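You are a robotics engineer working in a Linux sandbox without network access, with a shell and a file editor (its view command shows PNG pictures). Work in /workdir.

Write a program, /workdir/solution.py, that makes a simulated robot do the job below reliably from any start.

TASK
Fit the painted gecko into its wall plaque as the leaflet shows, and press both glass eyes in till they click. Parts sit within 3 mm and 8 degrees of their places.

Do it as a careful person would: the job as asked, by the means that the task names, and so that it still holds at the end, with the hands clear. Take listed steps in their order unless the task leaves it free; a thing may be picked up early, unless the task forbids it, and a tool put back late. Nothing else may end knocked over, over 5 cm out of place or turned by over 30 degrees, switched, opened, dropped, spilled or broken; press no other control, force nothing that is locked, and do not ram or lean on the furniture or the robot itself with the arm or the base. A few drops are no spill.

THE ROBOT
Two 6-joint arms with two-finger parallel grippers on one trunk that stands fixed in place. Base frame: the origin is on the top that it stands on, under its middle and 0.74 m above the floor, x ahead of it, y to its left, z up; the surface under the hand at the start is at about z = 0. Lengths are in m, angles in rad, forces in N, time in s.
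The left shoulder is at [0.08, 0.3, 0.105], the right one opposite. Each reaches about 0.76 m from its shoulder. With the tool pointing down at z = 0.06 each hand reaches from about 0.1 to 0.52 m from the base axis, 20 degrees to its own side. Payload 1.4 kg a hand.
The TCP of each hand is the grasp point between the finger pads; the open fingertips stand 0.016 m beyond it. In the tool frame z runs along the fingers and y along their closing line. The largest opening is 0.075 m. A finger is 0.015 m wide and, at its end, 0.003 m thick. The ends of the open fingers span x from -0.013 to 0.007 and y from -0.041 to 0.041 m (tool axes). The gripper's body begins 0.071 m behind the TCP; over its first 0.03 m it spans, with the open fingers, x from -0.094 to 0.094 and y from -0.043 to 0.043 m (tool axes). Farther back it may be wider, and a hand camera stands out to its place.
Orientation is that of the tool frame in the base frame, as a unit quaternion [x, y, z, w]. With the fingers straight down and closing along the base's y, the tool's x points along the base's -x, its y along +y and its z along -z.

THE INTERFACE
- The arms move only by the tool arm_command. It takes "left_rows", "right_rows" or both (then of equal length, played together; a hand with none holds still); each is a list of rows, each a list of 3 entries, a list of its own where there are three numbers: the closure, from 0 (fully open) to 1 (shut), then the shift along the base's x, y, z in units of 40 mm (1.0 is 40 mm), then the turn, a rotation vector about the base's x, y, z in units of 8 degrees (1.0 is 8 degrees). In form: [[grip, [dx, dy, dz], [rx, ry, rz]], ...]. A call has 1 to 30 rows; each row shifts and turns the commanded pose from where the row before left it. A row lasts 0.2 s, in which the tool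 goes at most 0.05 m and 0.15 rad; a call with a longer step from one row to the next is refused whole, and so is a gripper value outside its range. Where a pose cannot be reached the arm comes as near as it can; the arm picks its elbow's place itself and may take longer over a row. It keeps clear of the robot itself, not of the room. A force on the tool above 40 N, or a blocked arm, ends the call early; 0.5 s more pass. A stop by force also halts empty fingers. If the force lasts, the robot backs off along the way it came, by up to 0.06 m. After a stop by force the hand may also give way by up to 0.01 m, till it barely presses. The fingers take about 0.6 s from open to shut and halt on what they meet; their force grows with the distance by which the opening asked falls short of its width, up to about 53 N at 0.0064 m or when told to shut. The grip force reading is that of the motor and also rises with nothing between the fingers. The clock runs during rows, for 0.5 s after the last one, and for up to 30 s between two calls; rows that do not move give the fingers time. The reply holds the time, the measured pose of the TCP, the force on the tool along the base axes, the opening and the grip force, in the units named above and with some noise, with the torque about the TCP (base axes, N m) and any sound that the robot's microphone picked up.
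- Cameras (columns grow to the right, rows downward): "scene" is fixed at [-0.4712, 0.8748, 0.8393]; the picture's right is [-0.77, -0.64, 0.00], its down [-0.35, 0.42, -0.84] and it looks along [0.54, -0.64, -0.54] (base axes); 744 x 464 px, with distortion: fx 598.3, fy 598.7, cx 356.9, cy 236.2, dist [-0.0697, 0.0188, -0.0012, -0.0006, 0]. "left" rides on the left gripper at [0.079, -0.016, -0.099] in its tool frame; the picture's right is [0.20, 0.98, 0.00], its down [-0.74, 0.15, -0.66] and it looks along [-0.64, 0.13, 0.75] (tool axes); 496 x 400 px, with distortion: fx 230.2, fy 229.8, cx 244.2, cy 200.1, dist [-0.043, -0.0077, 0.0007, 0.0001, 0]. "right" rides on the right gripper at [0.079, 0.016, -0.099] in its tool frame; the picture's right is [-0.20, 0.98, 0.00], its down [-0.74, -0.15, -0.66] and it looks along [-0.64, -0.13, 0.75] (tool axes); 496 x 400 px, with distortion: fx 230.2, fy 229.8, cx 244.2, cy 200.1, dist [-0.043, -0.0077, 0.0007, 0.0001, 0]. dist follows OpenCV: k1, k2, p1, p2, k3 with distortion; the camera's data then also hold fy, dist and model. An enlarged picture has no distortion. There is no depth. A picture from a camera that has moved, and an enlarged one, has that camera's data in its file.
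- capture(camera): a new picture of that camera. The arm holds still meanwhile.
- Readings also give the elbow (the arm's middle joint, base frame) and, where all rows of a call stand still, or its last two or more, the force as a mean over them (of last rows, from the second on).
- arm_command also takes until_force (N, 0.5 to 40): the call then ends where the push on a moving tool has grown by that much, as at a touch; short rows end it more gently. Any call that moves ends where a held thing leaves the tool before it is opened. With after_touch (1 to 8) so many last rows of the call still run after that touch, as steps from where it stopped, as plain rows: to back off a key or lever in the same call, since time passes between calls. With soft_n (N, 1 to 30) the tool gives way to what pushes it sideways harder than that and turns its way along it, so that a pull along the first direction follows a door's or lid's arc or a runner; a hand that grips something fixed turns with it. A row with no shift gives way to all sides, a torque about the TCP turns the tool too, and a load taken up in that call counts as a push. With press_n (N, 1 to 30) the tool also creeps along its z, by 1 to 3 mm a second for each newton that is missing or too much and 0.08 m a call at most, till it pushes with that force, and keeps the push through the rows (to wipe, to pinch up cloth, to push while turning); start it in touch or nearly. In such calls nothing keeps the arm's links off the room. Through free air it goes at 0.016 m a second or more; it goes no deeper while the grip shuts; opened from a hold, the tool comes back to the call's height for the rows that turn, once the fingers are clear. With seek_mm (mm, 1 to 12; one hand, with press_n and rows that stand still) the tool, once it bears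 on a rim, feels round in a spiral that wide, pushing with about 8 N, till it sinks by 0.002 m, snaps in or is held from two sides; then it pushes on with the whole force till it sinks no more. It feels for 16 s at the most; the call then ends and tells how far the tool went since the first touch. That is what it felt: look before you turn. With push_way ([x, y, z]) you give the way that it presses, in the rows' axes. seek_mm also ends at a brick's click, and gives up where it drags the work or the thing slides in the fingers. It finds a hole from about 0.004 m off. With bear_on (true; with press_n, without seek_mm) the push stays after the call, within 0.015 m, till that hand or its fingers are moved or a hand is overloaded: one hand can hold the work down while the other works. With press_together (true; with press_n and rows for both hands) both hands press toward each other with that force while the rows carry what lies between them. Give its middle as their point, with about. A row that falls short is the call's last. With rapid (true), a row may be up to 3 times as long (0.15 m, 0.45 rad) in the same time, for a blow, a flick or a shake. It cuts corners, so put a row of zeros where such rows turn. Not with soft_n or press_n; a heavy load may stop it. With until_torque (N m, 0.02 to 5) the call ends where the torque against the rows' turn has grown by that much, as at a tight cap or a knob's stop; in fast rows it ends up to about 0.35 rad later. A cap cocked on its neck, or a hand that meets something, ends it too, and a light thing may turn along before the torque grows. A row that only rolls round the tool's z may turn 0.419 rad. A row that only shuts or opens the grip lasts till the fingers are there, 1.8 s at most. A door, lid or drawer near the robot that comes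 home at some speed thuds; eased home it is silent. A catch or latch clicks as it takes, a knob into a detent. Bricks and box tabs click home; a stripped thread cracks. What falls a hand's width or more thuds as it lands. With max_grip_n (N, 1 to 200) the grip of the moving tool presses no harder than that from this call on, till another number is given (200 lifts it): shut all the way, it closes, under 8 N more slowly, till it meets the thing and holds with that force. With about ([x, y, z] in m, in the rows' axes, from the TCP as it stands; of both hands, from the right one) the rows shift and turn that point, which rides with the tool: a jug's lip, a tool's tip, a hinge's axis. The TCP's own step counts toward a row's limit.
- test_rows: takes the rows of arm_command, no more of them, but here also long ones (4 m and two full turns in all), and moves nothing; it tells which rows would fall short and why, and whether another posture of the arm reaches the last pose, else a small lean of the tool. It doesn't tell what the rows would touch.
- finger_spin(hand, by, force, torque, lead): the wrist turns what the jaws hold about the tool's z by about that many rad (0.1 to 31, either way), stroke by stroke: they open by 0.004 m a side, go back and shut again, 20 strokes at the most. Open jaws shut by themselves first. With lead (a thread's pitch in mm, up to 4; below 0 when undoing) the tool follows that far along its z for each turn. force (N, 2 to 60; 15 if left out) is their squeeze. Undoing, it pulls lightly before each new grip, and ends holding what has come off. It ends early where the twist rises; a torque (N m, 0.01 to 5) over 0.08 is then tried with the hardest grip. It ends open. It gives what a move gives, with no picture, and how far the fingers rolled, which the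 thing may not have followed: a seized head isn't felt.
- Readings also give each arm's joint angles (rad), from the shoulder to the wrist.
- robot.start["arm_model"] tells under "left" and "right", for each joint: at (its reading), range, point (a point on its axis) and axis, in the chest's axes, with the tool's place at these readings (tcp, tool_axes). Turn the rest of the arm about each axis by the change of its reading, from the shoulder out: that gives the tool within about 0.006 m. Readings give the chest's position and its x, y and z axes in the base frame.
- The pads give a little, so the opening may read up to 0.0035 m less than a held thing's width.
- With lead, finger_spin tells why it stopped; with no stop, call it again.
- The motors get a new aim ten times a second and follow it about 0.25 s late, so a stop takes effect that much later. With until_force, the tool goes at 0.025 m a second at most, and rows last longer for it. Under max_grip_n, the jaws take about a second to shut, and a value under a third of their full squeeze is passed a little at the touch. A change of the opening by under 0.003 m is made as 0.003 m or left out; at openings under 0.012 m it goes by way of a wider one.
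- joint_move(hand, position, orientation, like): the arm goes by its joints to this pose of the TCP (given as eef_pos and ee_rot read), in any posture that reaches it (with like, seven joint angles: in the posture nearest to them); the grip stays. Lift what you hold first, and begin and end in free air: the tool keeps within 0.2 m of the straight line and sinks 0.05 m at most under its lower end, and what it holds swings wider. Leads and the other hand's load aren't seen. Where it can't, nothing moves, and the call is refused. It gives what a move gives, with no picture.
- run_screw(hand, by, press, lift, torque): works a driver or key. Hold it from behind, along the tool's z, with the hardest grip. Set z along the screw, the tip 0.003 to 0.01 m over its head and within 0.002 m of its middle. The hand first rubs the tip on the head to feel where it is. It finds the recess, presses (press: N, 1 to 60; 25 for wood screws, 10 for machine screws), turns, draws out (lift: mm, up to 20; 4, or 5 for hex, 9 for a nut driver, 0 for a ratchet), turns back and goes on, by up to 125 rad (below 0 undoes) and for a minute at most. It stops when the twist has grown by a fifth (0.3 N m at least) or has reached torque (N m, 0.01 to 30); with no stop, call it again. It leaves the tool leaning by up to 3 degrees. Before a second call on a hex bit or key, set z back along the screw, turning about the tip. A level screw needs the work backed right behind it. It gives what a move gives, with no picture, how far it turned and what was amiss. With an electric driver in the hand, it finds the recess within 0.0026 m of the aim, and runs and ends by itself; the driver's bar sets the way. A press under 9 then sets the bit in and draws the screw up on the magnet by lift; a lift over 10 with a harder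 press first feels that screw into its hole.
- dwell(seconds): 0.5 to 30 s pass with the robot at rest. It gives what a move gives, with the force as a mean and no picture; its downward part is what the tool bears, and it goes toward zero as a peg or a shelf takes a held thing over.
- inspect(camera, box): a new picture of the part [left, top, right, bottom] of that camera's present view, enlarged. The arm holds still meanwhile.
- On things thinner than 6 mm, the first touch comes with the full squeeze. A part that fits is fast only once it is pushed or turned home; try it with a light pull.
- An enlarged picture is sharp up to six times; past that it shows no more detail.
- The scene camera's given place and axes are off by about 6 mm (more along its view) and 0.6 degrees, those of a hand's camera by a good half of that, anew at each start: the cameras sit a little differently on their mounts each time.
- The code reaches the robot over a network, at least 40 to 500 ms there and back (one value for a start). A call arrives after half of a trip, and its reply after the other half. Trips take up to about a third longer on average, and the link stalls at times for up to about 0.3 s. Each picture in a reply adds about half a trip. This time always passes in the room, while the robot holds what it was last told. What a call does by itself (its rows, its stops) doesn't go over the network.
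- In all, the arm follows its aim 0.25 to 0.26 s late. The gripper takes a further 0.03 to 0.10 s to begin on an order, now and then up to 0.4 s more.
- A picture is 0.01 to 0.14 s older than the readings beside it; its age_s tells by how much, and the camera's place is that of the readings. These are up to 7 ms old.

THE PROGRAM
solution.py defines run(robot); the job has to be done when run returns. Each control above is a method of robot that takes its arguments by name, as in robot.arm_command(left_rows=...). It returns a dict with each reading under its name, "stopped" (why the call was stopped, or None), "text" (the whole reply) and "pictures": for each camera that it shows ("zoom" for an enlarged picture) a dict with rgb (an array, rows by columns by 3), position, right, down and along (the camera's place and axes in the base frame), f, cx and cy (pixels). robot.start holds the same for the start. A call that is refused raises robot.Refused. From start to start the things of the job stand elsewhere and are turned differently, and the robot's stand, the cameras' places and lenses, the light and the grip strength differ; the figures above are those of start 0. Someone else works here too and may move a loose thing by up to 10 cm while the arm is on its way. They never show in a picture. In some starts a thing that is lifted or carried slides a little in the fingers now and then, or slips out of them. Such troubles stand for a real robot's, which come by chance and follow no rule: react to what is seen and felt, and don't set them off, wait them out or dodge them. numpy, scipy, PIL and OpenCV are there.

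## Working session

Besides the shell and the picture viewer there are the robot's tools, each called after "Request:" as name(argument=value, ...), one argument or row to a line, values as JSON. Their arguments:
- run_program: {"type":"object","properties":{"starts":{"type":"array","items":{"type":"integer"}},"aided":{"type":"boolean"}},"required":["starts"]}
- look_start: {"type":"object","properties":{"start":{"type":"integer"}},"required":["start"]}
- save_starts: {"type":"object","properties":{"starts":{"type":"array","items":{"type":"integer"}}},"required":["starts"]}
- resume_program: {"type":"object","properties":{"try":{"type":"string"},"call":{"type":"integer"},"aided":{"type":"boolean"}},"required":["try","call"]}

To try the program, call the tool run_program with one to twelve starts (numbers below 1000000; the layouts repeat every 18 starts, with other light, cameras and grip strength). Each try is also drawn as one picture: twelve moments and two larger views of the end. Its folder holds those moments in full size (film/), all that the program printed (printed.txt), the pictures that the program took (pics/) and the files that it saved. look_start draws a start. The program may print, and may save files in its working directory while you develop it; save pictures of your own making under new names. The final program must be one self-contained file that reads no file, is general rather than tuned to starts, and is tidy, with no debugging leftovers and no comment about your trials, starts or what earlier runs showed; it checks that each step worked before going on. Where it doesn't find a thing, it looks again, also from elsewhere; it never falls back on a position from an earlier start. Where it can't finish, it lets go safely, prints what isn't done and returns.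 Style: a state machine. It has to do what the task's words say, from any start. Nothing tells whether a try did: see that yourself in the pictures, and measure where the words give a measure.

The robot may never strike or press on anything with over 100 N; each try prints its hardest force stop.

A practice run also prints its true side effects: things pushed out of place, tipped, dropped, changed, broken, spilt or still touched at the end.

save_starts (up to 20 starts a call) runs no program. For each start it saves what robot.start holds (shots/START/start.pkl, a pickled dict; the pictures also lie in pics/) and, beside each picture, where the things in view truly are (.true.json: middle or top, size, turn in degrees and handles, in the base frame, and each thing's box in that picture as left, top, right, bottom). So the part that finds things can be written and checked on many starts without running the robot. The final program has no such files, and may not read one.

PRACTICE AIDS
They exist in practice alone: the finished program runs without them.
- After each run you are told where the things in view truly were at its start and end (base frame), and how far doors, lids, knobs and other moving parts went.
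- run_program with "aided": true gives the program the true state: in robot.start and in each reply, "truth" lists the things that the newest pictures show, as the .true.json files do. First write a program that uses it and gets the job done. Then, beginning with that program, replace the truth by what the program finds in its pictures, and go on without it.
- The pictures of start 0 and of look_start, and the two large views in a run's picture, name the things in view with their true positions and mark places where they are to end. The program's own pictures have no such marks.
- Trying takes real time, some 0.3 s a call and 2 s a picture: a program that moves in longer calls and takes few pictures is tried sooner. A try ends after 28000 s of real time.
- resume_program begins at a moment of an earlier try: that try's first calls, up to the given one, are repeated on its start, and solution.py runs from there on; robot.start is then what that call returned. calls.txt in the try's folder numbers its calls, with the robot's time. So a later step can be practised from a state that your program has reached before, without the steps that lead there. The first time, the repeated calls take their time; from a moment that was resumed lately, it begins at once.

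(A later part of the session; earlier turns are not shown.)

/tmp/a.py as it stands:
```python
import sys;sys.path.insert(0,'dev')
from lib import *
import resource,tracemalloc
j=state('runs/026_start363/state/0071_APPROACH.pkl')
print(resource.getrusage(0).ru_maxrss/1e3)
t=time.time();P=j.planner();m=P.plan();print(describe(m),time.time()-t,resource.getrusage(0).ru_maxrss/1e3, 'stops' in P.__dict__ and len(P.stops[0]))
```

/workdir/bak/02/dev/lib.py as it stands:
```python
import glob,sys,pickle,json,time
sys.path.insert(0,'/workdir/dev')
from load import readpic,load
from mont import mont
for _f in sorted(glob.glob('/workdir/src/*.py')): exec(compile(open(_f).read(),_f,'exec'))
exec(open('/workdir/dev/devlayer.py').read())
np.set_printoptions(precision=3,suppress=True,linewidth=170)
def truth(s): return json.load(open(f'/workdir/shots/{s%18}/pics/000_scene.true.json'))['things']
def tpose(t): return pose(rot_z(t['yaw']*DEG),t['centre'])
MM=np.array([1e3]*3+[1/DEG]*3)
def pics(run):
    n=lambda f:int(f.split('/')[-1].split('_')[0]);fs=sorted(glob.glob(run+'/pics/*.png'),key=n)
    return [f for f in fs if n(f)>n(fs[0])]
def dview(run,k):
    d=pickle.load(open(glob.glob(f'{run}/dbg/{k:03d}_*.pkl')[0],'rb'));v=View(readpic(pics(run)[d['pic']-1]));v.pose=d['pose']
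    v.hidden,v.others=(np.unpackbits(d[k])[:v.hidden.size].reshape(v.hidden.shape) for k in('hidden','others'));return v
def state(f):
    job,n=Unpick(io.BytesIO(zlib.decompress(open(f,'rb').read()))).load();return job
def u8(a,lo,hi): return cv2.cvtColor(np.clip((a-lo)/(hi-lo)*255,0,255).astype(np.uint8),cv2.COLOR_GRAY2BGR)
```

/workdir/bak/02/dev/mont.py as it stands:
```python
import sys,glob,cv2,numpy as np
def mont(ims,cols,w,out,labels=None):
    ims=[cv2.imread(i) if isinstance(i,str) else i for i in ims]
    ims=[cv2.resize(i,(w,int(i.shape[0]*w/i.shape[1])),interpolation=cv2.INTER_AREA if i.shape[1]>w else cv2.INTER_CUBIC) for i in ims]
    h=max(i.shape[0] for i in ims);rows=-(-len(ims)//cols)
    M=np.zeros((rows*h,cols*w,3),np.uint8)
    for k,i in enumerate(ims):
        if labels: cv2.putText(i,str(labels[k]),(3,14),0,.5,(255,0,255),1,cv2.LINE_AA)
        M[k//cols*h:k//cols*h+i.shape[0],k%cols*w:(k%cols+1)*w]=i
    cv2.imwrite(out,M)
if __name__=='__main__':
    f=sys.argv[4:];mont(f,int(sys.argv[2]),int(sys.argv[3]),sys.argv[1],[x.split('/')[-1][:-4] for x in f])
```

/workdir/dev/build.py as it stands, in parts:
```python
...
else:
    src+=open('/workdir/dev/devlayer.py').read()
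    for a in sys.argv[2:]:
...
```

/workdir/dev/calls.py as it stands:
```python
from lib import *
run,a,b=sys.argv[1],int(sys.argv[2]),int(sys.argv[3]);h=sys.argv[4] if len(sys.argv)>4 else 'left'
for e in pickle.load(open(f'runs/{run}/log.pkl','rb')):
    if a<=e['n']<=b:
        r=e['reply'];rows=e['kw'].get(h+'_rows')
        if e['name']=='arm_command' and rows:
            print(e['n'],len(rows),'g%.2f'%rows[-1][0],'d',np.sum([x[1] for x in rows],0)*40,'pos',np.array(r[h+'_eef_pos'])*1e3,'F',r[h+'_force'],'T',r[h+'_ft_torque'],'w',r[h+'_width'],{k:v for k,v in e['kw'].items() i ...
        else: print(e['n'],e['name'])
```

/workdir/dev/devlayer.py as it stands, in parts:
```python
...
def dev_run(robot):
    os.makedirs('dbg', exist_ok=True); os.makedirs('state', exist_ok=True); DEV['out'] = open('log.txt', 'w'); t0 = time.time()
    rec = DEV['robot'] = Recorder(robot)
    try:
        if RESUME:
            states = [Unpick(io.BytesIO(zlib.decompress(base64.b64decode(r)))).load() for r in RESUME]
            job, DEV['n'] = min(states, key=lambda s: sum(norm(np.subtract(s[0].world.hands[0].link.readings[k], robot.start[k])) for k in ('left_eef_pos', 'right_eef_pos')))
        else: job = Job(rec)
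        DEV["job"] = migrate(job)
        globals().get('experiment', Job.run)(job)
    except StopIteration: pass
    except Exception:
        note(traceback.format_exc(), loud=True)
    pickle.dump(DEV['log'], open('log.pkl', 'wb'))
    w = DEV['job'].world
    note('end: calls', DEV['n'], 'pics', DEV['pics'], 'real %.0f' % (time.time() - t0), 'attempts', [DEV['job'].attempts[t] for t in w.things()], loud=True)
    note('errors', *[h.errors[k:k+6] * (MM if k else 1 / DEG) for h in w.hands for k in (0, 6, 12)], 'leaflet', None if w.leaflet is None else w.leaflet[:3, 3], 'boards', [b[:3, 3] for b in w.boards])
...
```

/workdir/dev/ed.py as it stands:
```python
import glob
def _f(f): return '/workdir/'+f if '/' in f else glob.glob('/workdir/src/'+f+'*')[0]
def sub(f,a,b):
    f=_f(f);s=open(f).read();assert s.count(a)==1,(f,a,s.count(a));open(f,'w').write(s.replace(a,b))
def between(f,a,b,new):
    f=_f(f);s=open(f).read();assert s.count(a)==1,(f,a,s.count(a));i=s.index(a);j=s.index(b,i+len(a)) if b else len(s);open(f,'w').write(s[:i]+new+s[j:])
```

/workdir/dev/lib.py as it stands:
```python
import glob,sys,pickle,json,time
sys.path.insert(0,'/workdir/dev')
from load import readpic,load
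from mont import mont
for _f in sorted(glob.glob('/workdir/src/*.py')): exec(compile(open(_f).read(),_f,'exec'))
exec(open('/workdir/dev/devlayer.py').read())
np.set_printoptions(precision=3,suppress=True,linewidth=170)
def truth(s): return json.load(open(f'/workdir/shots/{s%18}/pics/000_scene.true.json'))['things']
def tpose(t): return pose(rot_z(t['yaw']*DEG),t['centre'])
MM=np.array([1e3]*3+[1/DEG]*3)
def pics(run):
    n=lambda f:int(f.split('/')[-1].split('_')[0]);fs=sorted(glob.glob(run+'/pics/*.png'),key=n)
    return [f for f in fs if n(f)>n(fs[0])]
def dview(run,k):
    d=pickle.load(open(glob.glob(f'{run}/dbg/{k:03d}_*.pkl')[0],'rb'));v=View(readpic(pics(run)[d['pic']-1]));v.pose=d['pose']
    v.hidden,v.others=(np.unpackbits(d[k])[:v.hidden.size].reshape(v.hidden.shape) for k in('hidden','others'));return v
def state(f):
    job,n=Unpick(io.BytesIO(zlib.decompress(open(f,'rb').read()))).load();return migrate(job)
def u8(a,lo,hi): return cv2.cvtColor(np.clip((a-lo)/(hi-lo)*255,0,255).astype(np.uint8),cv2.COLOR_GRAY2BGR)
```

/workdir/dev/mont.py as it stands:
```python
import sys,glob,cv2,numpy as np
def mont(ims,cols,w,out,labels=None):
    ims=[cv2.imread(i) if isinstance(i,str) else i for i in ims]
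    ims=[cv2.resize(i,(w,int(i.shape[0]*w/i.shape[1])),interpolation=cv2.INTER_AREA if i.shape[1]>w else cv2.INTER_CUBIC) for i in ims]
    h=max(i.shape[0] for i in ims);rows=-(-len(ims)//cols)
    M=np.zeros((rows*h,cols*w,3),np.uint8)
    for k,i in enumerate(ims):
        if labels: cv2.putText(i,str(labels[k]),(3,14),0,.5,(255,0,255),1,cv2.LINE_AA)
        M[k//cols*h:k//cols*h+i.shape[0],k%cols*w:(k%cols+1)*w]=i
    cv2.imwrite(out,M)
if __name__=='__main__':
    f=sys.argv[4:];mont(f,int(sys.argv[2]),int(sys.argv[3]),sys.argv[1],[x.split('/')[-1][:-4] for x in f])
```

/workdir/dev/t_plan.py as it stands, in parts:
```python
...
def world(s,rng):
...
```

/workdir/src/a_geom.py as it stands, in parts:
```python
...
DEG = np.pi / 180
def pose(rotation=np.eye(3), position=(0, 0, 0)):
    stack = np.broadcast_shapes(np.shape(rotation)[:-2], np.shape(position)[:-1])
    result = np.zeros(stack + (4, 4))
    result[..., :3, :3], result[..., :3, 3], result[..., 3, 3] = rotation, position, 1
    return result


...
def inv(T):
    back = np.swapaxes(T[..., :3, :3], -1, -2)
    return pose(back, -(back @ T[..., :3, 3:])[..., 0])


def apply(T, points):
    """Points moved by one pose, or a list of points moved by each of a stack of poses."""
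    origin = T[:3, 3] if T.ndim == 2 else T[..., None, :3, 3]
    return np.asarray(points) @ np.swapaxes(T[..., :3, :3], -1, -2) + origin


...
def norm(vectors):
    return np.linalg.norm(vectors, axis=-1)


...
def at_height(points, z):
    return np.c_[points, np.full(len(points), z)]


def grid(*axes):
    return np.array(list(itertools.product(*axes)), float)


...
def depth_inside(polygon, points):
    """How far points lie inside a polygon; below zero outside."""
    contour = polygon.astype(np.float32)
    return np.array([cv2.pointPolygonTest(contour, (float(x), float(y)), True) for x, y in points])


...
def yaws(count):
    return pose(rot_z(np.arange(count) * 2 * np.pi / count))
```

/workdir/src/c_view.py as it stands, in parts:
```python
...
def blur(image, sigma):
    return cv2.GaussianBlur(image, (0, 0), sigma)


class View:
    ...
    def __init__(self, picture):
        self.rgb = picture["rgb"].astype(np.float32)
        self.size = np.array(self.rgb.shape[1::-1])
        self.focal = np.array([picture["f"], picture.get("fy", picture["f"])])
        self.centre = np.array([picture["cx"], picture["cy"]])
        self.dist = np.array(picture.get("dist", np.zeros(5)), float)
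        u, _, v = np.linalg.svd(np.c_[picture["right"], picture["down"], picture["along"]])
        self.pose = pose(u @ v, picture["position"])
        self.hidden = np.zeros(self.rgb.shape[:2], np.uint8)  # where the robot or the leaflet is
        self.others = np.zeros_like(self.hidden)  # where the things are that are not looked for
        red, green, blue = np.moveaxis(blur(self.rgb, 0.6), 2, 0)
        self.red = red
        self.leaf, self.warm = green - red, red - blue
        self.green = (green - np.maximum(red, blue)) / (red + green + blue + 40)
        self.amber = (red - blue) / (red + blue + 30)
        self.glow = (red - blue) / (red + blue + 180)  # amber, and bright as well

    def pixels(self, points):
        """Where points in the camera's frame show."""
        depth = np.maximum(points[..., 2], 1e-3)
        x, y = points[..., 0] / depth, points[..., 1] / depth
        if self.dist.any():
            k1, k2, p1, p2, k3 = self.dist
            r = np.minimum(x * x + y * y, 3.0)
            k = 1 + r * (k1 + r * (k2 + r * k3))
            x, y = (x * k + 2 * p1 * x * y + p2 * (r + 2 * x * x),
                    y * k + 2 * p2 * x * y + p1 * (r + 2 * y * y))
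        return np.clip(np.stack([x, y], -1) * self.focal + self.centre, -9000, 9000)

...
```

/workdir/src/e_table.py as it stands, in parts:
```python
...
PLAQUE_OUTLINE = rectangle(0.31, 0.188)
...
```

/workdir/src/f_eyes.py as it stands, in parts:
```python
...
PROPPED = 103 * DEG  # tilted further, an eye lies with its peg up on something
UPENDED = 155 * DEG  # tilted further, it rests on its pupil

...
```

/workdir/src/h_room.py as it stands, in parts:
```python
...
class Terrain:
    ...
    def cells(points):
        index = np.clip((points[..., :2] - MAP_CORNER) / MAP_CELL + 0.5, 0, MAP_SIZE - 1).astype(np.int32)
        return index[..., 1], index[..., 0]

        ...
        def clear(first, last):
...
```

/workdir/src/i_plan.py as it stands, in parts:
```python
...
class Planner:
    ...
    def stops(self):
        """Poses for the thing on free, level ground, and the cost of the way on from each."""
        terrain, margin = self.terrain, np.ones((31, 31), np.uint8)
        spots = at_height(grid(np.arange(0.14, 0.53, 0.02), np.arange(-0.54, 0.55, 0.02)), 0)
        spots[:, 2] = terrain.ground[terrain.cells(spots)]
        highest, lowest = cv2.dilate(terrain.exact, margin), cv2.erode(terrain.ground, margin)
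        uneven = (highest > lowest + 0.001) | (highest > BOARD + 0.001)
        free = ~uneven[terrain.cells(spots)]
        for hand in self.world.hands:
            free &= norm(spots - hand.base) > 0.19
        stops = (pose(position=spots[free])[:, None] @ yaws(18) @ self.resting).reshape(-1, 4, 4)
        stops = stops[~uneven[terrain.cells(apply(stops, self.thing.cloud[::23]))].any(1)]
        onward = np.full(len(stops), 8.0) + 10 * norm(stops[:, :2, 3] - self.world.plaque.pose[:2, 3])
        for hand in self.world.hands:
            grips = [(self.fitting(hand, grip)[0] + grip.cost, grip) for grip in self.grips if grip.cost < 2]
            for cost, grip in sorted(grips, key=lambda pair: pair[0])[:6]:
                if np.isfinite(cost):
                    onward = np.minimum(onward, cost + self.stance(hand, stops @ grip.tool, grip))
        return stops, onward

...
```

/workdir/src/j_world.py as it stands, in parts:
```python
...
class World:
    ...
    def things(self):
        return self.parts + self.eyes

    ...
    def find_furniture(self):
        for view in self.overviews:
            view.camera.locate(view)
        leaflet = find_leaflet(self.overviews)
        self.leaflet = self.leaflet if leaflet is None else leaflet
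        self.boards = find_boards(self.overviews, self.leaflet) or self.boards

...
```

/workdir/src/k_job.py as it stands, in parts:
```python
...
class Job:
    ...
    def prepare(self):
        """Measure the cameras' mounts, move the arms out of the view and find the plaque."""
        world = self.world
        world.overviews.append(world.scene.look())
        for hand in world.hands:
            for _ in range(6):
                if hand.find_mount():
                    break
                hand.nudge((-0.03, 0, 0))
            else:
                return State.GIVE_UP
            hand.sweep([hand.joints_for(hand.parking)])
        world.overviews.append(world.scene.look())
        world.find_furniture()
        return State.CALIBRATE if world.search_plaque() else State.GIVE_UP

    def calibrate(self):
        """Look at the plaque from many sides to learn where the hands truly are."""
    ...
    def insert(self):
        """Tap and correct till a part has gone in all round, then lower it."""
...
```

```bash
cd /workdir; cat > /tmp/e.py <<'E'
import sys;sys.path.insert(0,'dev')
from ed import *
between('i_plan','        terrain, margin = self.terrain, np.ones((31, 31), np.uint8)','        onward = np.full(len(stops)','''        terrain, margin = self.terrain, np.ones((31, 31), np.uint8)
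        spots = at_height(grid(np.arange(0.14, 0.53, 0.02), np.arange(-0.54, 0.55, 0.02)), 0)
        spots[:, 2] = terrain.ground[terrain.cells(spots)]
        uneven = cv2.dilate(terrain.exact, margin) > cv2.erode(terrain.ground, margin) + 0.001
        free = depth_inside(PLAQUE_OUTLINE, apply(inv(self.world.plaque.pose), spots)[:, :2]) < 0
        for hand in self.world.hands:
            free &= norm(spots - hand.base) > 0.19
        stops = (pose(position=spots[free])[:, None] @ yaws(18) @ self.resting).reshape(-1, 4, 4)
        for point in self.thing.cloud[::len(self.thing.cloud) // 100]:
            stops = stops[~uneven[terrain.cells(apply(stops, point[None])[:, 0])]]
''')
sub('f_eyes','UPENDED = 155 * DEG','UPENDED = 172 * DEG')
sub('k_job','''        world.find_furniture()
        for thing in world.things():
''','''        world.find_furniture()
        world.overviews.clear()
        for thing in world.things():
''')
between('c_view','        red, green, blue = np.moveaxis(blur(self.rgb, 0.6), 2, 0)','    def pixels(self','''        self.colours = np.moveaxis(blur(self.rgb, 0.6), 2, 0)

    @cached_property
    def red(self):
        return self.colours[0].copy()

    @cached_property
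    def leaf(self):
        return self.colours[1] - self.red

    @cached_property
    def warm(self):
        return self.red - self.colours[2]

    @cached_property
    def green(self):
        red, green, blue = self.colours
        return (green - np.maximum(red, blue)) / (red + green + blue + 40)

    @cached_property
    def amber(self):
        return self.warm / (self.red + self.colours[2] + 30)

    @cached_property
    def glow(self):
        """Amber, and bright as well."""
        return self.warm / (self.red + self.colours[2] + 180)

''')
sub('dev/devlayer.py',"'real %.0f' % (time.time() - t0),","'real %.0f' % (time.time() - t0), 'cpu %.0f' % time.process_time(), 'MB', __import__('resource').getrusage(0).ru_maxrss >> 10,")
E
cp src/c_view.py /tmp/c_view.old; python3 /tmp/e.py; cp /tmp/c_view.old src/c_view.py; python3 /tmp/a.py; sed -n 60,171p src/a_geom.py
```

```text
97.692
left stop(0.18,0.08) c3.5 lean-3 w44 gap7 gc0.0 0.677436113357544 152.66 3955
def rotvec(T):
    return Rotation.from_matrix(T[..., :3, :3]).as_rotvec()


def inv(T):
    back = np.swapaxes(T[..., :3, :3], -1, -2)
    return pose(back, -(back @ T[..., :3, 3:])[..., 0])


def apply(T, points):
    """Points moved by one pose, or a list of points moved by each of a stack of poses."""
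    origin = T[:3, 3] if T.ndim == 2 else T[..., None, :3, 3]
    return np.asarray(points) @ np.swapaxes(T[..., :3, :3], -1, -2) + origin


def twist(x):
    """The pose that a shift x[:3] and a rotation vector x[3:] make."""
    return pose(rot(x[3:6]), x[:3])


def untwist(T):
    return np.concatenate([T[..., :3, 3], rotvec(T)], -1)


def shifted(T, shift):
    return pose(T[..., :3, :3], T[..., :3, 3] + shift)


def raised(T, height):
    return shifted(T, height * UP)


def flat_pose(x, y, z, yaw):
    return pose(rot_z(yaw), (x, y, z))


def levelled(T):
    return pose(rot_z(yaw_of(T)), T[:3, 3])


def yaw_of(T):
    return np.arctan2(T[..., 1, 0] - T[..., 0, 1], T[..., 0, 0] + T[..., 1, 1])


def tilt_of(T):
    return np.arccos(np.clip(T[..., 2, 2], -1, 1))


def apart(A, B):
    """The distance and the angle between two poses."""
    return norm(A[:3, 3] - B[:3, 3]), norm(rotvec(inv(A) @ B))


def norm(vectors):
    return np.linalg.norm(vectors, axis=-1)


def unit(vectors):
    return vectors / (norm(vectors)[..., None] + 1e-12)


def swing(start, end):
    """The smallest rotation that turns one unit vector onto another."""
    axis = np.cross(start, end)
    return rot(unit(axis) * np.arctan2(norm(axis), np.dot(start, end)))


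def at_height(points, z):
    return np.c_[points, np.full(len(points), z)]


def grid(*axes):
    return np.array(list(itertools.product(*axes)), float)


CUBE = grid(*[(-1, 1)] * 3)


def circle(count):
    angles = np.arange(count) * 2 * np.pi / count
    return np.c_[np.cos(angles), np.sin(angles)]


def rectangle(length, width):
    return np.array([[1, 1], [-1, 1], [-1, -1], [1, -1]]) * (length / 2, width / 2)


def along_outline(polygon, spacing):
    """Evenly spread points on a counter-clockwise polygon, and their outward normals."""
    sides = np.roll(polygon, -1, 0) - polygon
    ends = np.cumsum(norm(sides))
    stations = np.arange(spacing / 2, ends[-1], spacing)
    side = np.searchsorted(ends, stations)
    tangents = unit(sides[side])
    points = polygon[side] + sides[side] - tangents * (ends[side] - stations)[:, None]
    return points, np.c_[tangents[:, 1], -tangents[:, 0]]


def depth_inside(polygon, points):
    """How far points lie inside a polygon; below zero outside."""
    contour = polygon.astype(np.float32)
    return np.array([cv2.pointPolygonTest(contour, (float(x), float(y)), True) for x, y in points])


def filled(polygon, spacing):
    """A grid of points that covers a polygon."""
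    points = grid(*map(np.arange, polygon.min(0), polygon.max(0), (spacing, spacing)))
    return points[depth_inside(polygon, points) >= 0]


def yaws(count):
    return pose(rot_z(np.arange(count) * 2 * np.pi / count))
```

```bash
cd /workdir; f(){ awk -v a=$2 -v b=$3 '$1>=a && $1<=b' runs/026_start$1/log.txt | cut -c1-${4:-175} | grep -v "== \(CHOOSE\|APPROACH\|GRASP\)\|calibrate"; echo; }; f 370 184 199; f 370 348 364 230; f 372 186 216
```

```text
184 t294 width 0.0196 0.0204
186 t296   saw 068 thick tail [1.00 0.97]  [0.2392 -0.2452 0.0602] yaw -124.8 tilt 0.8 [90 32]
186 t296 hold change [0.18 0.02 -0.07 -0.03 -0.32 0.00]
186 t296 == CARRY thick tail
186 t296 onward right final c1.5 lean0 w20 gap0 gc0.0
187 t296 go right [0.4040 0.0317 0.0746] 1
188 t302 == ALIGN thick tail
189 t302   saw 069 thick tail [0.99 0.94]  [0.4015 0.0329 0.0599] yaw -87.0 tilt 2.5 [90 34]
189 t302 hold change [0.02 -0.05 -0.08 0.48 2.37 0.19]
189 t302   saw 069 plaque [1.00 0.77]  [0.3908 0.0998 0.0082] yaw -87.0 tilt 0.2 [215 228 106]
189 t302 offset [0.93 3.60 41.75 0.84 2.42 0.03] F [-6.20 -6.50 -3.00] lag [-2.09 1.07 -1.91]
191 t305   saw 070 thick tail [1.00 0.97]  [0.3971 0.0308 0.0324] yaw -86.9 tilt 1.2 [91 34]
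191 t305 hold change [-0.18 0.03 -0.03 -0.26 0.31 -0.01]
191 t305   saw 070 plaque [1.00 0.86]  [0.3915 0.0994 0.0092] yaw -87.2 tilt 0.2 [209 198 0]
191 t305 offset [2.21 -1.26 13.33 -1.10 0.29 0.27] F [9.60 8.60 2.60] lag [-1.00 0.79 2.38]
192 t307 == INSERT thick tail
193 t307   saw 071 thick tail [1.00 1.00]  [0.3984 0.0299 0.0290] yaw -86.9 tilt 0.3 [90 33]
193 t307 hold change [0.09 -0.02 0.05 0.03 -0.09 -0.01]
193 t307   saw 071 plaque [1.00 0.85]  [0.3914 0.0992 0.0088] yaw -87.2 tilt 0.1 [176 168 0]
193 t307 offset [3.08 0.21 10.39 0.07 -0.42 0.30] F [3.00 3.50 1.10] lag [-0.68 0.78 1.94]
195 t310   saw 072 thick tail [1.00 0.97]  [0.3966 0.0343 0.0315] yaw -87.2 tilt 5.0 [90 35]
195 t310 hold change [-0.51 0.09 -0.49 0.66 3.85 0.11]
195 t310   saw 072 plaque [1.00 0.87]  [0.3912 0.0990 0.0080] yaw -87.2 tilt 0.1 [211 215 5]
195 t310 offset [-1.57 -1.22 13.42 0.83 5.12 -0.02] F [3.70 2.00 3.90] lag [0.88 0.30 -9.26]
195 t310 == REGAIN thick tail
195 t310 REGAIN thick tail 0.0196
197 t312   saw 073 thick tail [0.99 1.00]  [0.3970 0.0342 0.0541] yaw -87.1 tilt 4.5 [88 37]
197 t312 hold change [0.25 0.01 0.07 0.23 -0.35 -0.01]
197 t312   saw 073 plaque [1.00 0.78]  [0.3914 0.0991 0.0082] yaw -87.1 tilt 0.1 [237 227 46]
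197 t312 == CARRY thick tail
197 t312 onward right stop(0.26,0.00) c3.1 lean0 w20 gap0 gc0.0
198 t312 go right [0.2647 0.0015 0.0652] 1
199 t317 == SET_DOWN thick tail

351 t548 == CHECK left hind leg
352 t548   saw 116 left hind leg [1.00 1.00]  [0.3532 0.0805 0.0181] yaw -86.9 tilt 0.1 [72 41]
352 t548   saw 116 plaque [0.75 0.60]  [0.3921 0.1018 0.0072] yaw -86.6 tilt 0.6 [8 5 184]
352 t548 SEAT raw left hind leg [-0.42 0.31 0.78 -0.26 0.68 -0.33]
352 t548 SEAT left hind leg [0.78 -0.06 0.00 -0.26 0.68 -0.33] 0.0091
352 t548 plan right hind leg left stop(0.24,0.22) c3.5 lean12 w14 gap7 gc0.2
353 t548 go left [0.1935 0.2469 0.0687] 1
355 t554   saw 117 right hind leg [1.00 1.00]  [0.2051 0.2264 0.0082] yaw 78.0 tilt 0.7 [72 60]
355 t554 plan right hind leg left stop(0.24,0.22) c3.4 lean12 w14 gap7 gc0.2
357 t557   saw 118 right hind leg [1.00 1.00]  [0.2050 0.2261 0.0086] yaw 78.1 tilt 0.9 [60 54]
357 t557 correction [-0.20 -0.26 -0.38 0.01 0.00 -0.04]
359 t561 at pick [0.2949 0.0591 0.3224] [0.03 0.30 -0.32 -0.23 -0.05 0.11]
360 t562 held up left stopped in row 1 (left hand): the force on the tool passed its limit at 40 N (the readings are from after the stop); the commanded pose is now the measured one time_s: 562.5 | left_eef_pos: [0.1922, 0.2363, 0
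360 t562 width 0.0164 0.0139
362 t565   saw 119 right hind leg [1.00 1.00]  [0.2060 0.2269 0.0502] yaw 77.3 tilt 1.5 [44 22]
362 t565 hold change [0.64 0.14 -1.63 1.04 -0.62 -0.57]
362 t565 == CARRY right hind leg
362 t565 onward left stop(0.24,0.22) c3.0 lean0 w14 gap0 gc0.0
363 t565 go left [0.2453 0.2210 0.0653] 3
364 t574 == SET_DOWN right hind leg

187 t292   saw 059 curled tail [1.00 1.00]  [0.2121 0.1312 0.0087] yaw 114.4 tilt 0.5 [72 60]
187 t292 correction [-1.33 -0.14 -0.05 0.00 0.00 0.18]
194 t303 at pick [-0.2398 0.4513 0.2191] [0.44 0.27 -0.22 0.00 0.12 -0.03]
195 t304 width 0.0169 0.0155
196 t307 held up right stopped in row 5 (right hand): the held thing left the tool; the commanded pose is now the measured one time_s: 306.7 | left_eef_pos: [0.1421, 0.6269, 0
197 t307   saw 060 curled tail [0.94 1.00]  [0.1972 0.1216 0.0087] yaw 84.7 tilt 0.4 [72 69]
197 t307 hold change [-4.53 19.21 -46.73 0.37 0.37 -29.85]
197 t307 == CARRY curled tail
197 t307 == REGAIN curled tail
197 t307 REGAIN curled tail 0.0000
199 t311 == SEARCH curled tail
200 t311 go right [0.1658 0.1116 0.1211] 1
203 t313   saw 061 curled tail [1.00 1.00]  [0.1953 0.1222 0.0098] yaw 84.8 tilt 0.8 [72 67]
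203 t313 plan curled tail right final c1.4 lean0 w15 gap7 gc0.3
204 t313 go right [0.2247 0.1307 0.0703] 1
206 t324   saw 062 curled tail [1.00 1.00]  [0.1969 0.1207 0.0085] yaw 84.6 tilt 0.5 [72 65]
206 t324 plan curled tail right final c1.2 lean0 w15 gap7 gc0.3
208 t327   saw 063 curled tail [1.00 1.00]  [0.1968 0.1206 0.0082] yaw 84.7 tilt 0.6 [72 60]
208 t327 correction [-0.08 0.16 0.28 0.00 0.00 -0.12]
210 t331 at pick [-0.33 -0.34 0.82] [-0.24 0.40 -0.82 0.11 0.00 0.01]
211 t333 width 0.0158 0.0150
212 t335 held up right stopped in row 5 (right hand): the held thing left the tool; the commanded pose is now the measured one time_s: 334.8 | left_eef_pos: [0.142, 0.627, 0.1
213 t335   saw 064 curled tail [1.00 1.00]  [0.1995 0.1194 0.0078] yaw 88.6 tilt 0.9 [72 61]
213 t335 hold change [-1.04 -2.44 -43.52 -0.49 -0.71 3.93]
213 t335 == CARRY curled tail
213 t335 == REGAIN curled tail
213 t335 REGAIN curled tail 0.0000
215 t339 == SEARCH curled tail
216 t339 go right [0.2491 0.0962 0.1128] 1
```

```bash
cd /workdir; grep -n "GRIPS" -A12 src/b_shapes.py | head -16; for r in runs/02[0-6]*; do awk -v r=$r '/ plan curled/{p=$0} / width /{if(p!=""&&c=="curled"){print r,p,$4,$5}} /== /{c=$5}' $r/log.txt; done | cut -d' ' -f1,2,7- | cut -c6-; d=runs/026_start372/dbg; python3 dev/mont.py v/a.png 4 400 $d/059*jpg $d/060*jpg $d/063*jpg $d/064*jpg
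```

```text
121:GRIPS = {
122-    "body": "2,-0.4,90,43.7 -19,-0.5,90,41.2 21.8,3.1,102,40.6",
123-    "head": "3.2,0.8,80,39.3 -4.1,0.6,172,49.3",
124-    "thick tail": "0.1,5.1,78,20.4 22.9,-5.3,56,18 -20.9,7.7,96,23",
125-    "curled tail": "-12.5,-19,80,12.5 14.7,-2.9,172,15 9.6,16.7,35,15.5 5.2,-16.4,125,15.5",
126-    "left front leg": "1.6,-2,106,13.4 20.5,13.5,155,14",
127-    "right front leg": "5.1,2.9,50,13.3 13,-20,168,15",
128-    "left hind leg": "-3.6,-5.2,64,14 -17.5,18,172,15.5",
129-    "right hind leg": "-2.5,4.3,120,13.9 -13,-20.5,18,15.7",
130-}
131-HALF = 0.008  # half the thickness of the plaque and of a part
132-BOARD = 0.010  # the height of the boards, and of the recess's floor
020_start10 265 left final c0.4 lean-12 w12 gap7 0.0114 0.0125
020_start11 227 left final c0.8 lean-12 w12 gap7 0.0114 0.0125
020_start12 172 right final c2.8 lean0 w16 gap7 0.0169 0.0155
020_start7 219 left final c0.7 lean-12 w12 gap7 0.0113 0.0125
023_start8 374 left final c0.3 lean-12 w12 gap7 gc0.0 0.0115 0.0125
024_start13 200 right final c0.5 lean-24 w12 gap7 gc0.3 0.0112 0.0125
024_start14 184 left final c1.4 lean-12 w15 gap7 gc0.3 0.0150 0.0150
024_start15 171 right final c0.3 lean0 w12 gap7 gc0.0 0.0114 0.0125
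024_start16 171 right final c0.3 lean0 w12 gap7 gc0.0 0.0115 0.0125
024_start9 232 left final c3.5 lean-24 w12 gap7 gc0.9 0.0113 0.0125
025_start0 191 left final c2.0 lean-24 w12 gap7 gc0.3 0.0111 0.0125
025_start1 181 right final c1.4 lean1 w12 gap7 gc0.2 0.0115 0.0125
025_start13 194 right final c0.6 lean-24 w12 gap7 gc0.3 0.0114 0.0125
025_start17 213 left final c1.8 lean0 w15 gap7 gc0.3 0.0158 0.0150
025_start2 157 left stop(0.20,0.10) c2.9 lean0 w12 gap7 gc0.0 0.0112 0.0125
025_start2 182 right final c0.3 lean-12 w12 gap7 gc0.0 0.0112 0.0125
025_start4 236 left final c1.5 lean-12 w12 gap7 gc0.0 0.0116 0.0125
026_start365 173 right final c3.5 lean-12 w18 gap7 gc2.5 0.0153 0.0176
026_start366 197 left final c0.4 lean0 w12 gap7 gc0.0 0.0115 0.0125
026_start367 240 left final c0.7 lean-12 w12 gap7 gc0.0 0.0114 0.0125
026_start369 242 left final c3.6 lean-24 w12 gap7 gc0.9 0.0113 0.0125
026_start370 242 left final c0.4 lean-12 w12 gap7 gc0.0 0.0113 0.0125
026_start371 316 left final c0.9 lean-12 w12 gap7 gc0.0 0.0115 0.0125
026_start372 185 right final c2.9 lean0 w16 gap7 gc0.9 0.0169 0.0155
026_start372 206 right final c1.2 lean0 w15 gap7 gc0.3 0.0158 0.0150
026_start372 222 right final c1.2 lean0 w15 gap7 gc0.3 0.0146 0.0150
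026_start374 192 left final c1.5 lean-12 w15 gap7 gc0.3 0.0154 0.0150
026_start375 160 right final c0.4 lean0 w12 gap7 gc0.0 0.0113 0.0125
026_start376 186 right final c0.4 lean0 w12 gap7 gc0.0 0.0115 0.0125
```

View /workdir/v/a.png

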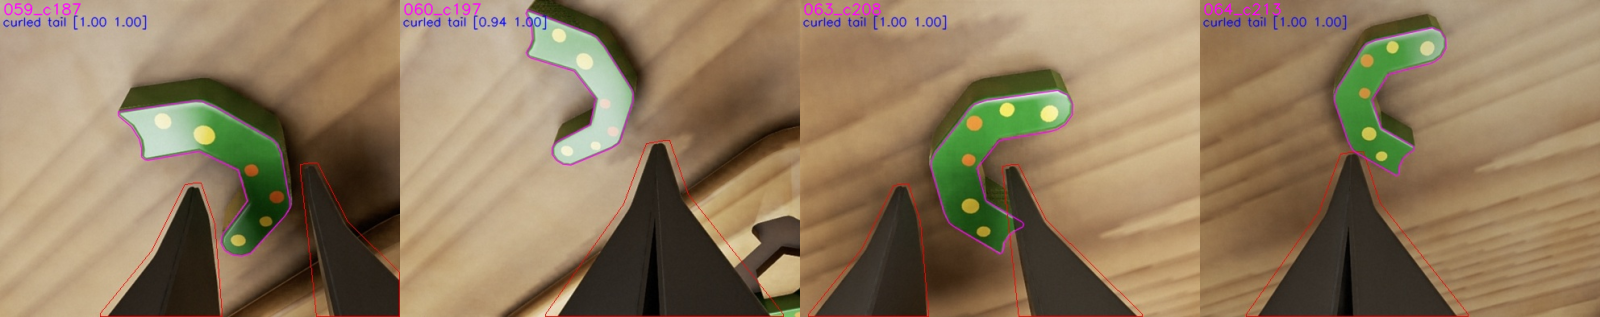

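```bash
cd /workdir; for s in 366 374 370; do grep -h " PEG [lr]\| RIM \|onward .* w12 " runs/026_start$s/log.txt | tail -12 | cut -c1-130; echo; done;  f(){ awk -v a=$2 -v b=$3 '$1>=a && $1<=b' runs/026_start$1/log.txt | cut -c1-${4:-175} | grep -v "== \(CHOOSE\|APPROACH\|GRASP\)\|calibrate"; echo; }; f 376 358 372; grep "left hind leg" runs/026_start374/log.txt | grep "==\|SEAT\|TAPS" | cut -c1-120 | head -40
```

```text
400 t602 onward left final c0.5 lean0 w12 gap0 gc0.0
408 t620 RIM [2.55 5.12 5.64] [-0.80 -0.40 1.30]
419 t637 PEG left [0.00 0.00] at [0.19 -0.19 9.09] to [4.31 -2.77 5.44] -0.1994
428 t652 PEG left [-1.62 -0.53] at [-1.44 -0.77 9.67] to [4.23 -2.39 5.41] -0.2269
437 t665 PEG left [1.62 0.53] at [1.49 0.34 9.02] to [6.03 -1.40 5.54] -0.0934
444 t676 PEG left [-3.23 -1.05] at [-3.22 -0.73 8.74] to [1.77 -3.54 5.52] -0.1185
449 t686 PEG left [3.23 1.05] at [3.06 1.38 9.05] to [8.30 -1.47 5.39] -0.2435
461 t703 PEG left [0.53 -1.62] at [0.41 -1.41 8.09] to [4.05 -3.03 5.59] -0.0441
471 t716 PEG left [-0.53 1.62] at [-0.75 1.69 8.20] to [-0.98 1.85 1.95] -3.6843
504 t766 onward left final c0.2 lean0 w12 gap0 gc0.0
512 t777 RIM [-0.26 6.61 5.36] [2.60 -0.90 2.30]
522 t790 PEG left [0.00 0.00] at [-0.63 0.85 7.12] to [-0.05 1.14 2.28] -2.5607

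464 t741 onward left final c0.2 lean0 w12 gap0 gc0.0
472 t758 RIM [9.24 -1.45 8.19] [-1.40 -0.30 2.30]
477 t767 PEG left [0.00 0.00] at [0.35 -0.46 11.02] to [4.53 -2.52 8.36] 0.1698
482 t777 PEG left [-1.51 -0.79] at [-1.27 -0.57 11.97] to [2.41 -2.05 8.32] 0.1350
494 t797 PEG left [1.51 0.79] at [1.23 0.53 10.64] to [4.92 -0.02 8.50] 0.3091
497 t802 PEG left [-3.01 -1.57] at [-3.31 -1.17 11.09] to [-2.36 -1.22 5.59] -2.5952
529 t854 onward left final c0.2 lean0 w12 gap0 gc0.0
537 t868 RIM [-1.34 6.38 4.90] [2.90 -0.50 4.20]
547 t883 PEG left [0.00 0.00] at [-0.46 -0.76 8.07] to [-0.12 0.28 1.99] -3.4741

250 t399 onward left final c0.2 lean0 w12 gap0 gc0.0
442 t704 onward left final c0.2 lean0 w12 gap0 gc0.0
450 t722 RIM [2.90 4.98 7.96] [-0.50 0.30 3.30]
462 t742 PEG left [0.00 0.00] at [-0.58 -0.33 10.67] to [4.75 -0.89 7.75] -0.2101
473 t759 PEG left [-1.51 -0.79] at [-1.39 -0.56 11.25] to [2.96 -0.71 7.81] -0.1450
485 t779 PEG left [1.51 0.79] at [0.82 0.73 11.98] to [5.56 -0.13 7.89] -0.0705
490 t786 PEG left [-3.01 -1.57] at [-2.73 -1.90 11.12] to [-1.97 -1.70 4.77] -3.1909
522 t840 onward left final c0.1 lean0 w12 gap0 gc0.0
530 t853 RIM [1.79 7.83 6.65] [2.60 -1.50 3.00]
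540 t868 PEG left [0.00 0.00] at [1.24 -0.73 11.44] to [0.33 0.34 3.46] -3.0101

358 t608   saw 107 right hind leg [1.00 1.00]  [0.3682 -0.0166 0.0190] yaw -88.1 tilt 0.2 [72 57]
358 t608   saw 107 plaque [0.67 0.20]  [0.3195 -0.0075 0.0085] yaw -87.8 tilt 2.9 [6 5 144]
358 t608 SEAT raw right hind leg [0.78 0.05 -1.92 -2.68 0.49 -0.28]
358 t608 SEAT right hind leg [-0.30 -0.75 0.00 -2.68 0.49 -0.28] -0.0127
358 t608 plan eye left final c2.3 lean34 w12 gap7 gc0.0
359 t608 go left [0.2672 0.2400 0.0721] 1
361 t613   saw 108 eye [1.00 0.00] z 0.0158 miss 0.1 [0.2701 0.2329 0.0178] yaw 108.1 tilt 85.3 [61 0 23]
361 t613 plan eye left final c2.2 lean34 w12 gap7 gc0.0
363 t616   saw 109 eye [1.00 0.00] z 0.0161 miss -0.9 [0.2697 0.2314 0.0177] yaw 104.8 tilt 85.1 [61 0 21]
363 t616 correction [-0.81 -1.06 -0.83 -0.41 -0.00 0.61]
369 t630 ground [1.24 -1.13 6.00] [0.20 0.30 4.90]
369 t630 at pick [1.24 -1.13 3.90] [0.96 0.80 -4.06 -0.29 -0.53 -0.32]
370 t632 plan eye left stop(0.30,0.30) c2.9 lean0 w12 gap7 gc0.0
371 t632 go left [0.2628 0.2520 0.0721] 1

307 t495 == APPROACH left hind leg
312 t509 == GRASP left hind leg
321 t522 == CARRY left hind leg
323 t526 == ALIGN left hind leg
327 t532 == INSERT left hind leg
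337 t545 TAPS left hind leg right 4
337 t545 == RELEASE left hind leg
341 t552 == CHECK left hind leg
342 t552 SEAT raw left hind leg [-1.02 4.01 -4.63 0.65 1.13 1.06]
342 t552 SEAT left hind leg [1.77 2.01 0.00 0.65 1.13 1.06] -0.0321
345 t555 SEAT raw left hind leg [-2.22 3.84 -5.31 0.78 1.34 0.95]
345 t555 SEAT left hind leg [1.44 1.90 0.00 0.78 1.34 0.95] -0.0371
345 t555 == CHOOSE left hind leg
345 t555 == APPROACH left hind leg
350 t569 == GRASP left hind leg
361 t585 == CARRY left hind leg
363 t588 == ALIGN left hind leg
367 t594 == INSERT left hind leg
369 t597 TAPS left hind leg left 0
369 t597 == RELEASE left hind leg
373 t604 == CHECK left hind leg
374 t604 SEAT raw left hind leg [-1.23 2.60 -5.52 1.81 1.00 1.00]
374 t604 SEAT left hind leg [1.65 1.71 0.00 1.81 1.00 1.00] -0.0339
377 t607 SEAT raw left hind leg [-0.65 2.78 -5.01 1.57 0.85 1.09]
377 t607 SEAT left hind leg [1.56 1.55 0.00 1.57 0.85 1.09] -0.0302
377 t607 == CHOOSE left hind leg
377 t607 == APPROACH left hind leg
380 t610 == GRASP left hind leg
388 t622 == CARRY left hind leg
390 t625 == ALIGN left hind leg
394 t631 == INSERT left hind leg
398 t636 TAPS left hind leg left 1
398 t636 == RELEASE left hind leg
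402 t643 == CHECK left hind leg
403 t643 SEAT raw left hind leg [-0.06 -0.08 -1.41 1.59 -1.04 -0.45]
403 t643 SEAT left hind leg [0.68 -0.32 0.00 1.59 -1.04 -0.45] -0.0090
403 t643 == CHOOSE left hind leg
581 t926 SEAT raw left hind leg [0.39 -0.85 1.04 0.32 -1.33 0.21]
581 t926 SEAT left hind leg [0.68 -0.53 0.00 0.32 -1.33 0.21] 0.0063
```

```bash
cd /workdir; d=runs/026_start374/dbg; ls $d | grep jpg | awk -F'[_c.]+' '$2>=335 && $2<=403' | tr '\n' ' '; awk '$1==342 || $1==345 || $1==403 || $1==335|| $1==336' runs/026_start374/log.txt | cut -c1-150; python3 dev/mont.py v/a.png 3 520 $d/*c342.jpg $d/*c345.jpg $d/*c403.jpg; python3 dev/calls.py runs/026_start376 364 370 left | cut -c1-250
```

```text
100_c336.jpg 101_c342.jpg 102_c345.jpg 103_c350.jpg 104_c352.jpg 105_c361.jpg 106_c364.jpg 107_c366.jpg 108_c368.jpg 109_c374.jpg 110_c377.jpg 111_c380.jpg 112_c382.jpg 113_c388.jpg 114_c391.jpg 115_c393.jpg 116_c395.jpg 117_c397.jpg 118_c403.jpg 336 t542   saw 100 left hind leg [1.00 1.00]  [0.3174 0.0449 0.0235] yaw -92.1 tilt 0.3 [44 12]
336 t542 hold change [0.01 -0.04 -0.00 -0.04 0.02 -0.00]
336 t542   saw 100 plaque [1.00 1.00]  [0.3591 0.0628 0.0090] yaw -92.1 tilt 0.2 [56 60 85]
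336 t542 offset [-0.09 -0.75 4.51 0.24 0.16 0.03] F [0.20 0.60 0.80] lag [0.59 0.88 -2.46]
342 t552   saw 101 left hind leg [1.00 0.97]  [0.3186 0.0448 0.0186] yaw -92.4 tilt 0.3 [72 36]
342 t552   saw 101 plaque [0.80 0.34]  [0.3559 0.0609 0.0125] yaw -93.5 tilt 1.4 [61 59 272]
342 t552 SEAT raw left hind leg [-1.02 4.01 -4.63 0.65 1.13 1.06]
342 t552 SEAT left hind leg [1.77 2.01 0.00 0.65 1.13 1.06] -0.0321
345 t555   saw 102 left hind leg [1.00 1.00]  [0.3197 0.0444 0.0181] yaw -92.4 tilt 0.3 [72 51]
345 t555   saw 102 plaque [0.74 0.46]  [0.3571 0.0593 0.0127] yaw -93.4 tilt 1.3 [47 69 271]
345 t555 SEAT raw left hind leg [-2.22 3.84 -5.31 0.78 1.34 0.95]
345 t555 SEAT left hind leg [1.44 1.90 0.00 0.78 1.34 0.95] -0.0371
345 t555 == CHOOSE left hind leg
345 t555 == APPROACH left hind leg
345 t555 plan left hind leg left final c0.4 lean0 w14 gap7 gc0.0
403 t643   saw 118 left hind leg [1.00 0.98]  [0.3186 0.0454 0.0185] yaw -91.8 tilt 0.8 [72 51]
403 t643   saw 118 plaque [0.61 1.00]  [0.3594 0.0640 0.0093] yaw -91.4 tilt 1.2 [44 15 194]
403 t643 SEAT raw left hind leg [-0.06 -0.08 -1.41 1.59 -1.04 -0.45]
403 t643 SEAT left hind leg [0.68 -0.32 0.00 1.59 -1.04 -0.45] -0.0090
403 t643 == CHOOSE left hind leg
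403 t643 == APPROACH right hind leg
403 t643 plan right hind leg left stop(0.28,0.32) c4.8 lean24 w14 gap7 gc0.6Traceback (most recent call last):
  File "/workdir/dev/calls.py", line 3, in <module>
    for e in pickle.load(open(f'runs/{run}/log.pkl','rb')):
                         ~~~~^^^^^^^^^^^^^^^^^^^^^^^^^^^^
FileNotFoundError: [Errno 2] No such file or directory: 'runs/runs/026_start376/log.pkl'
```

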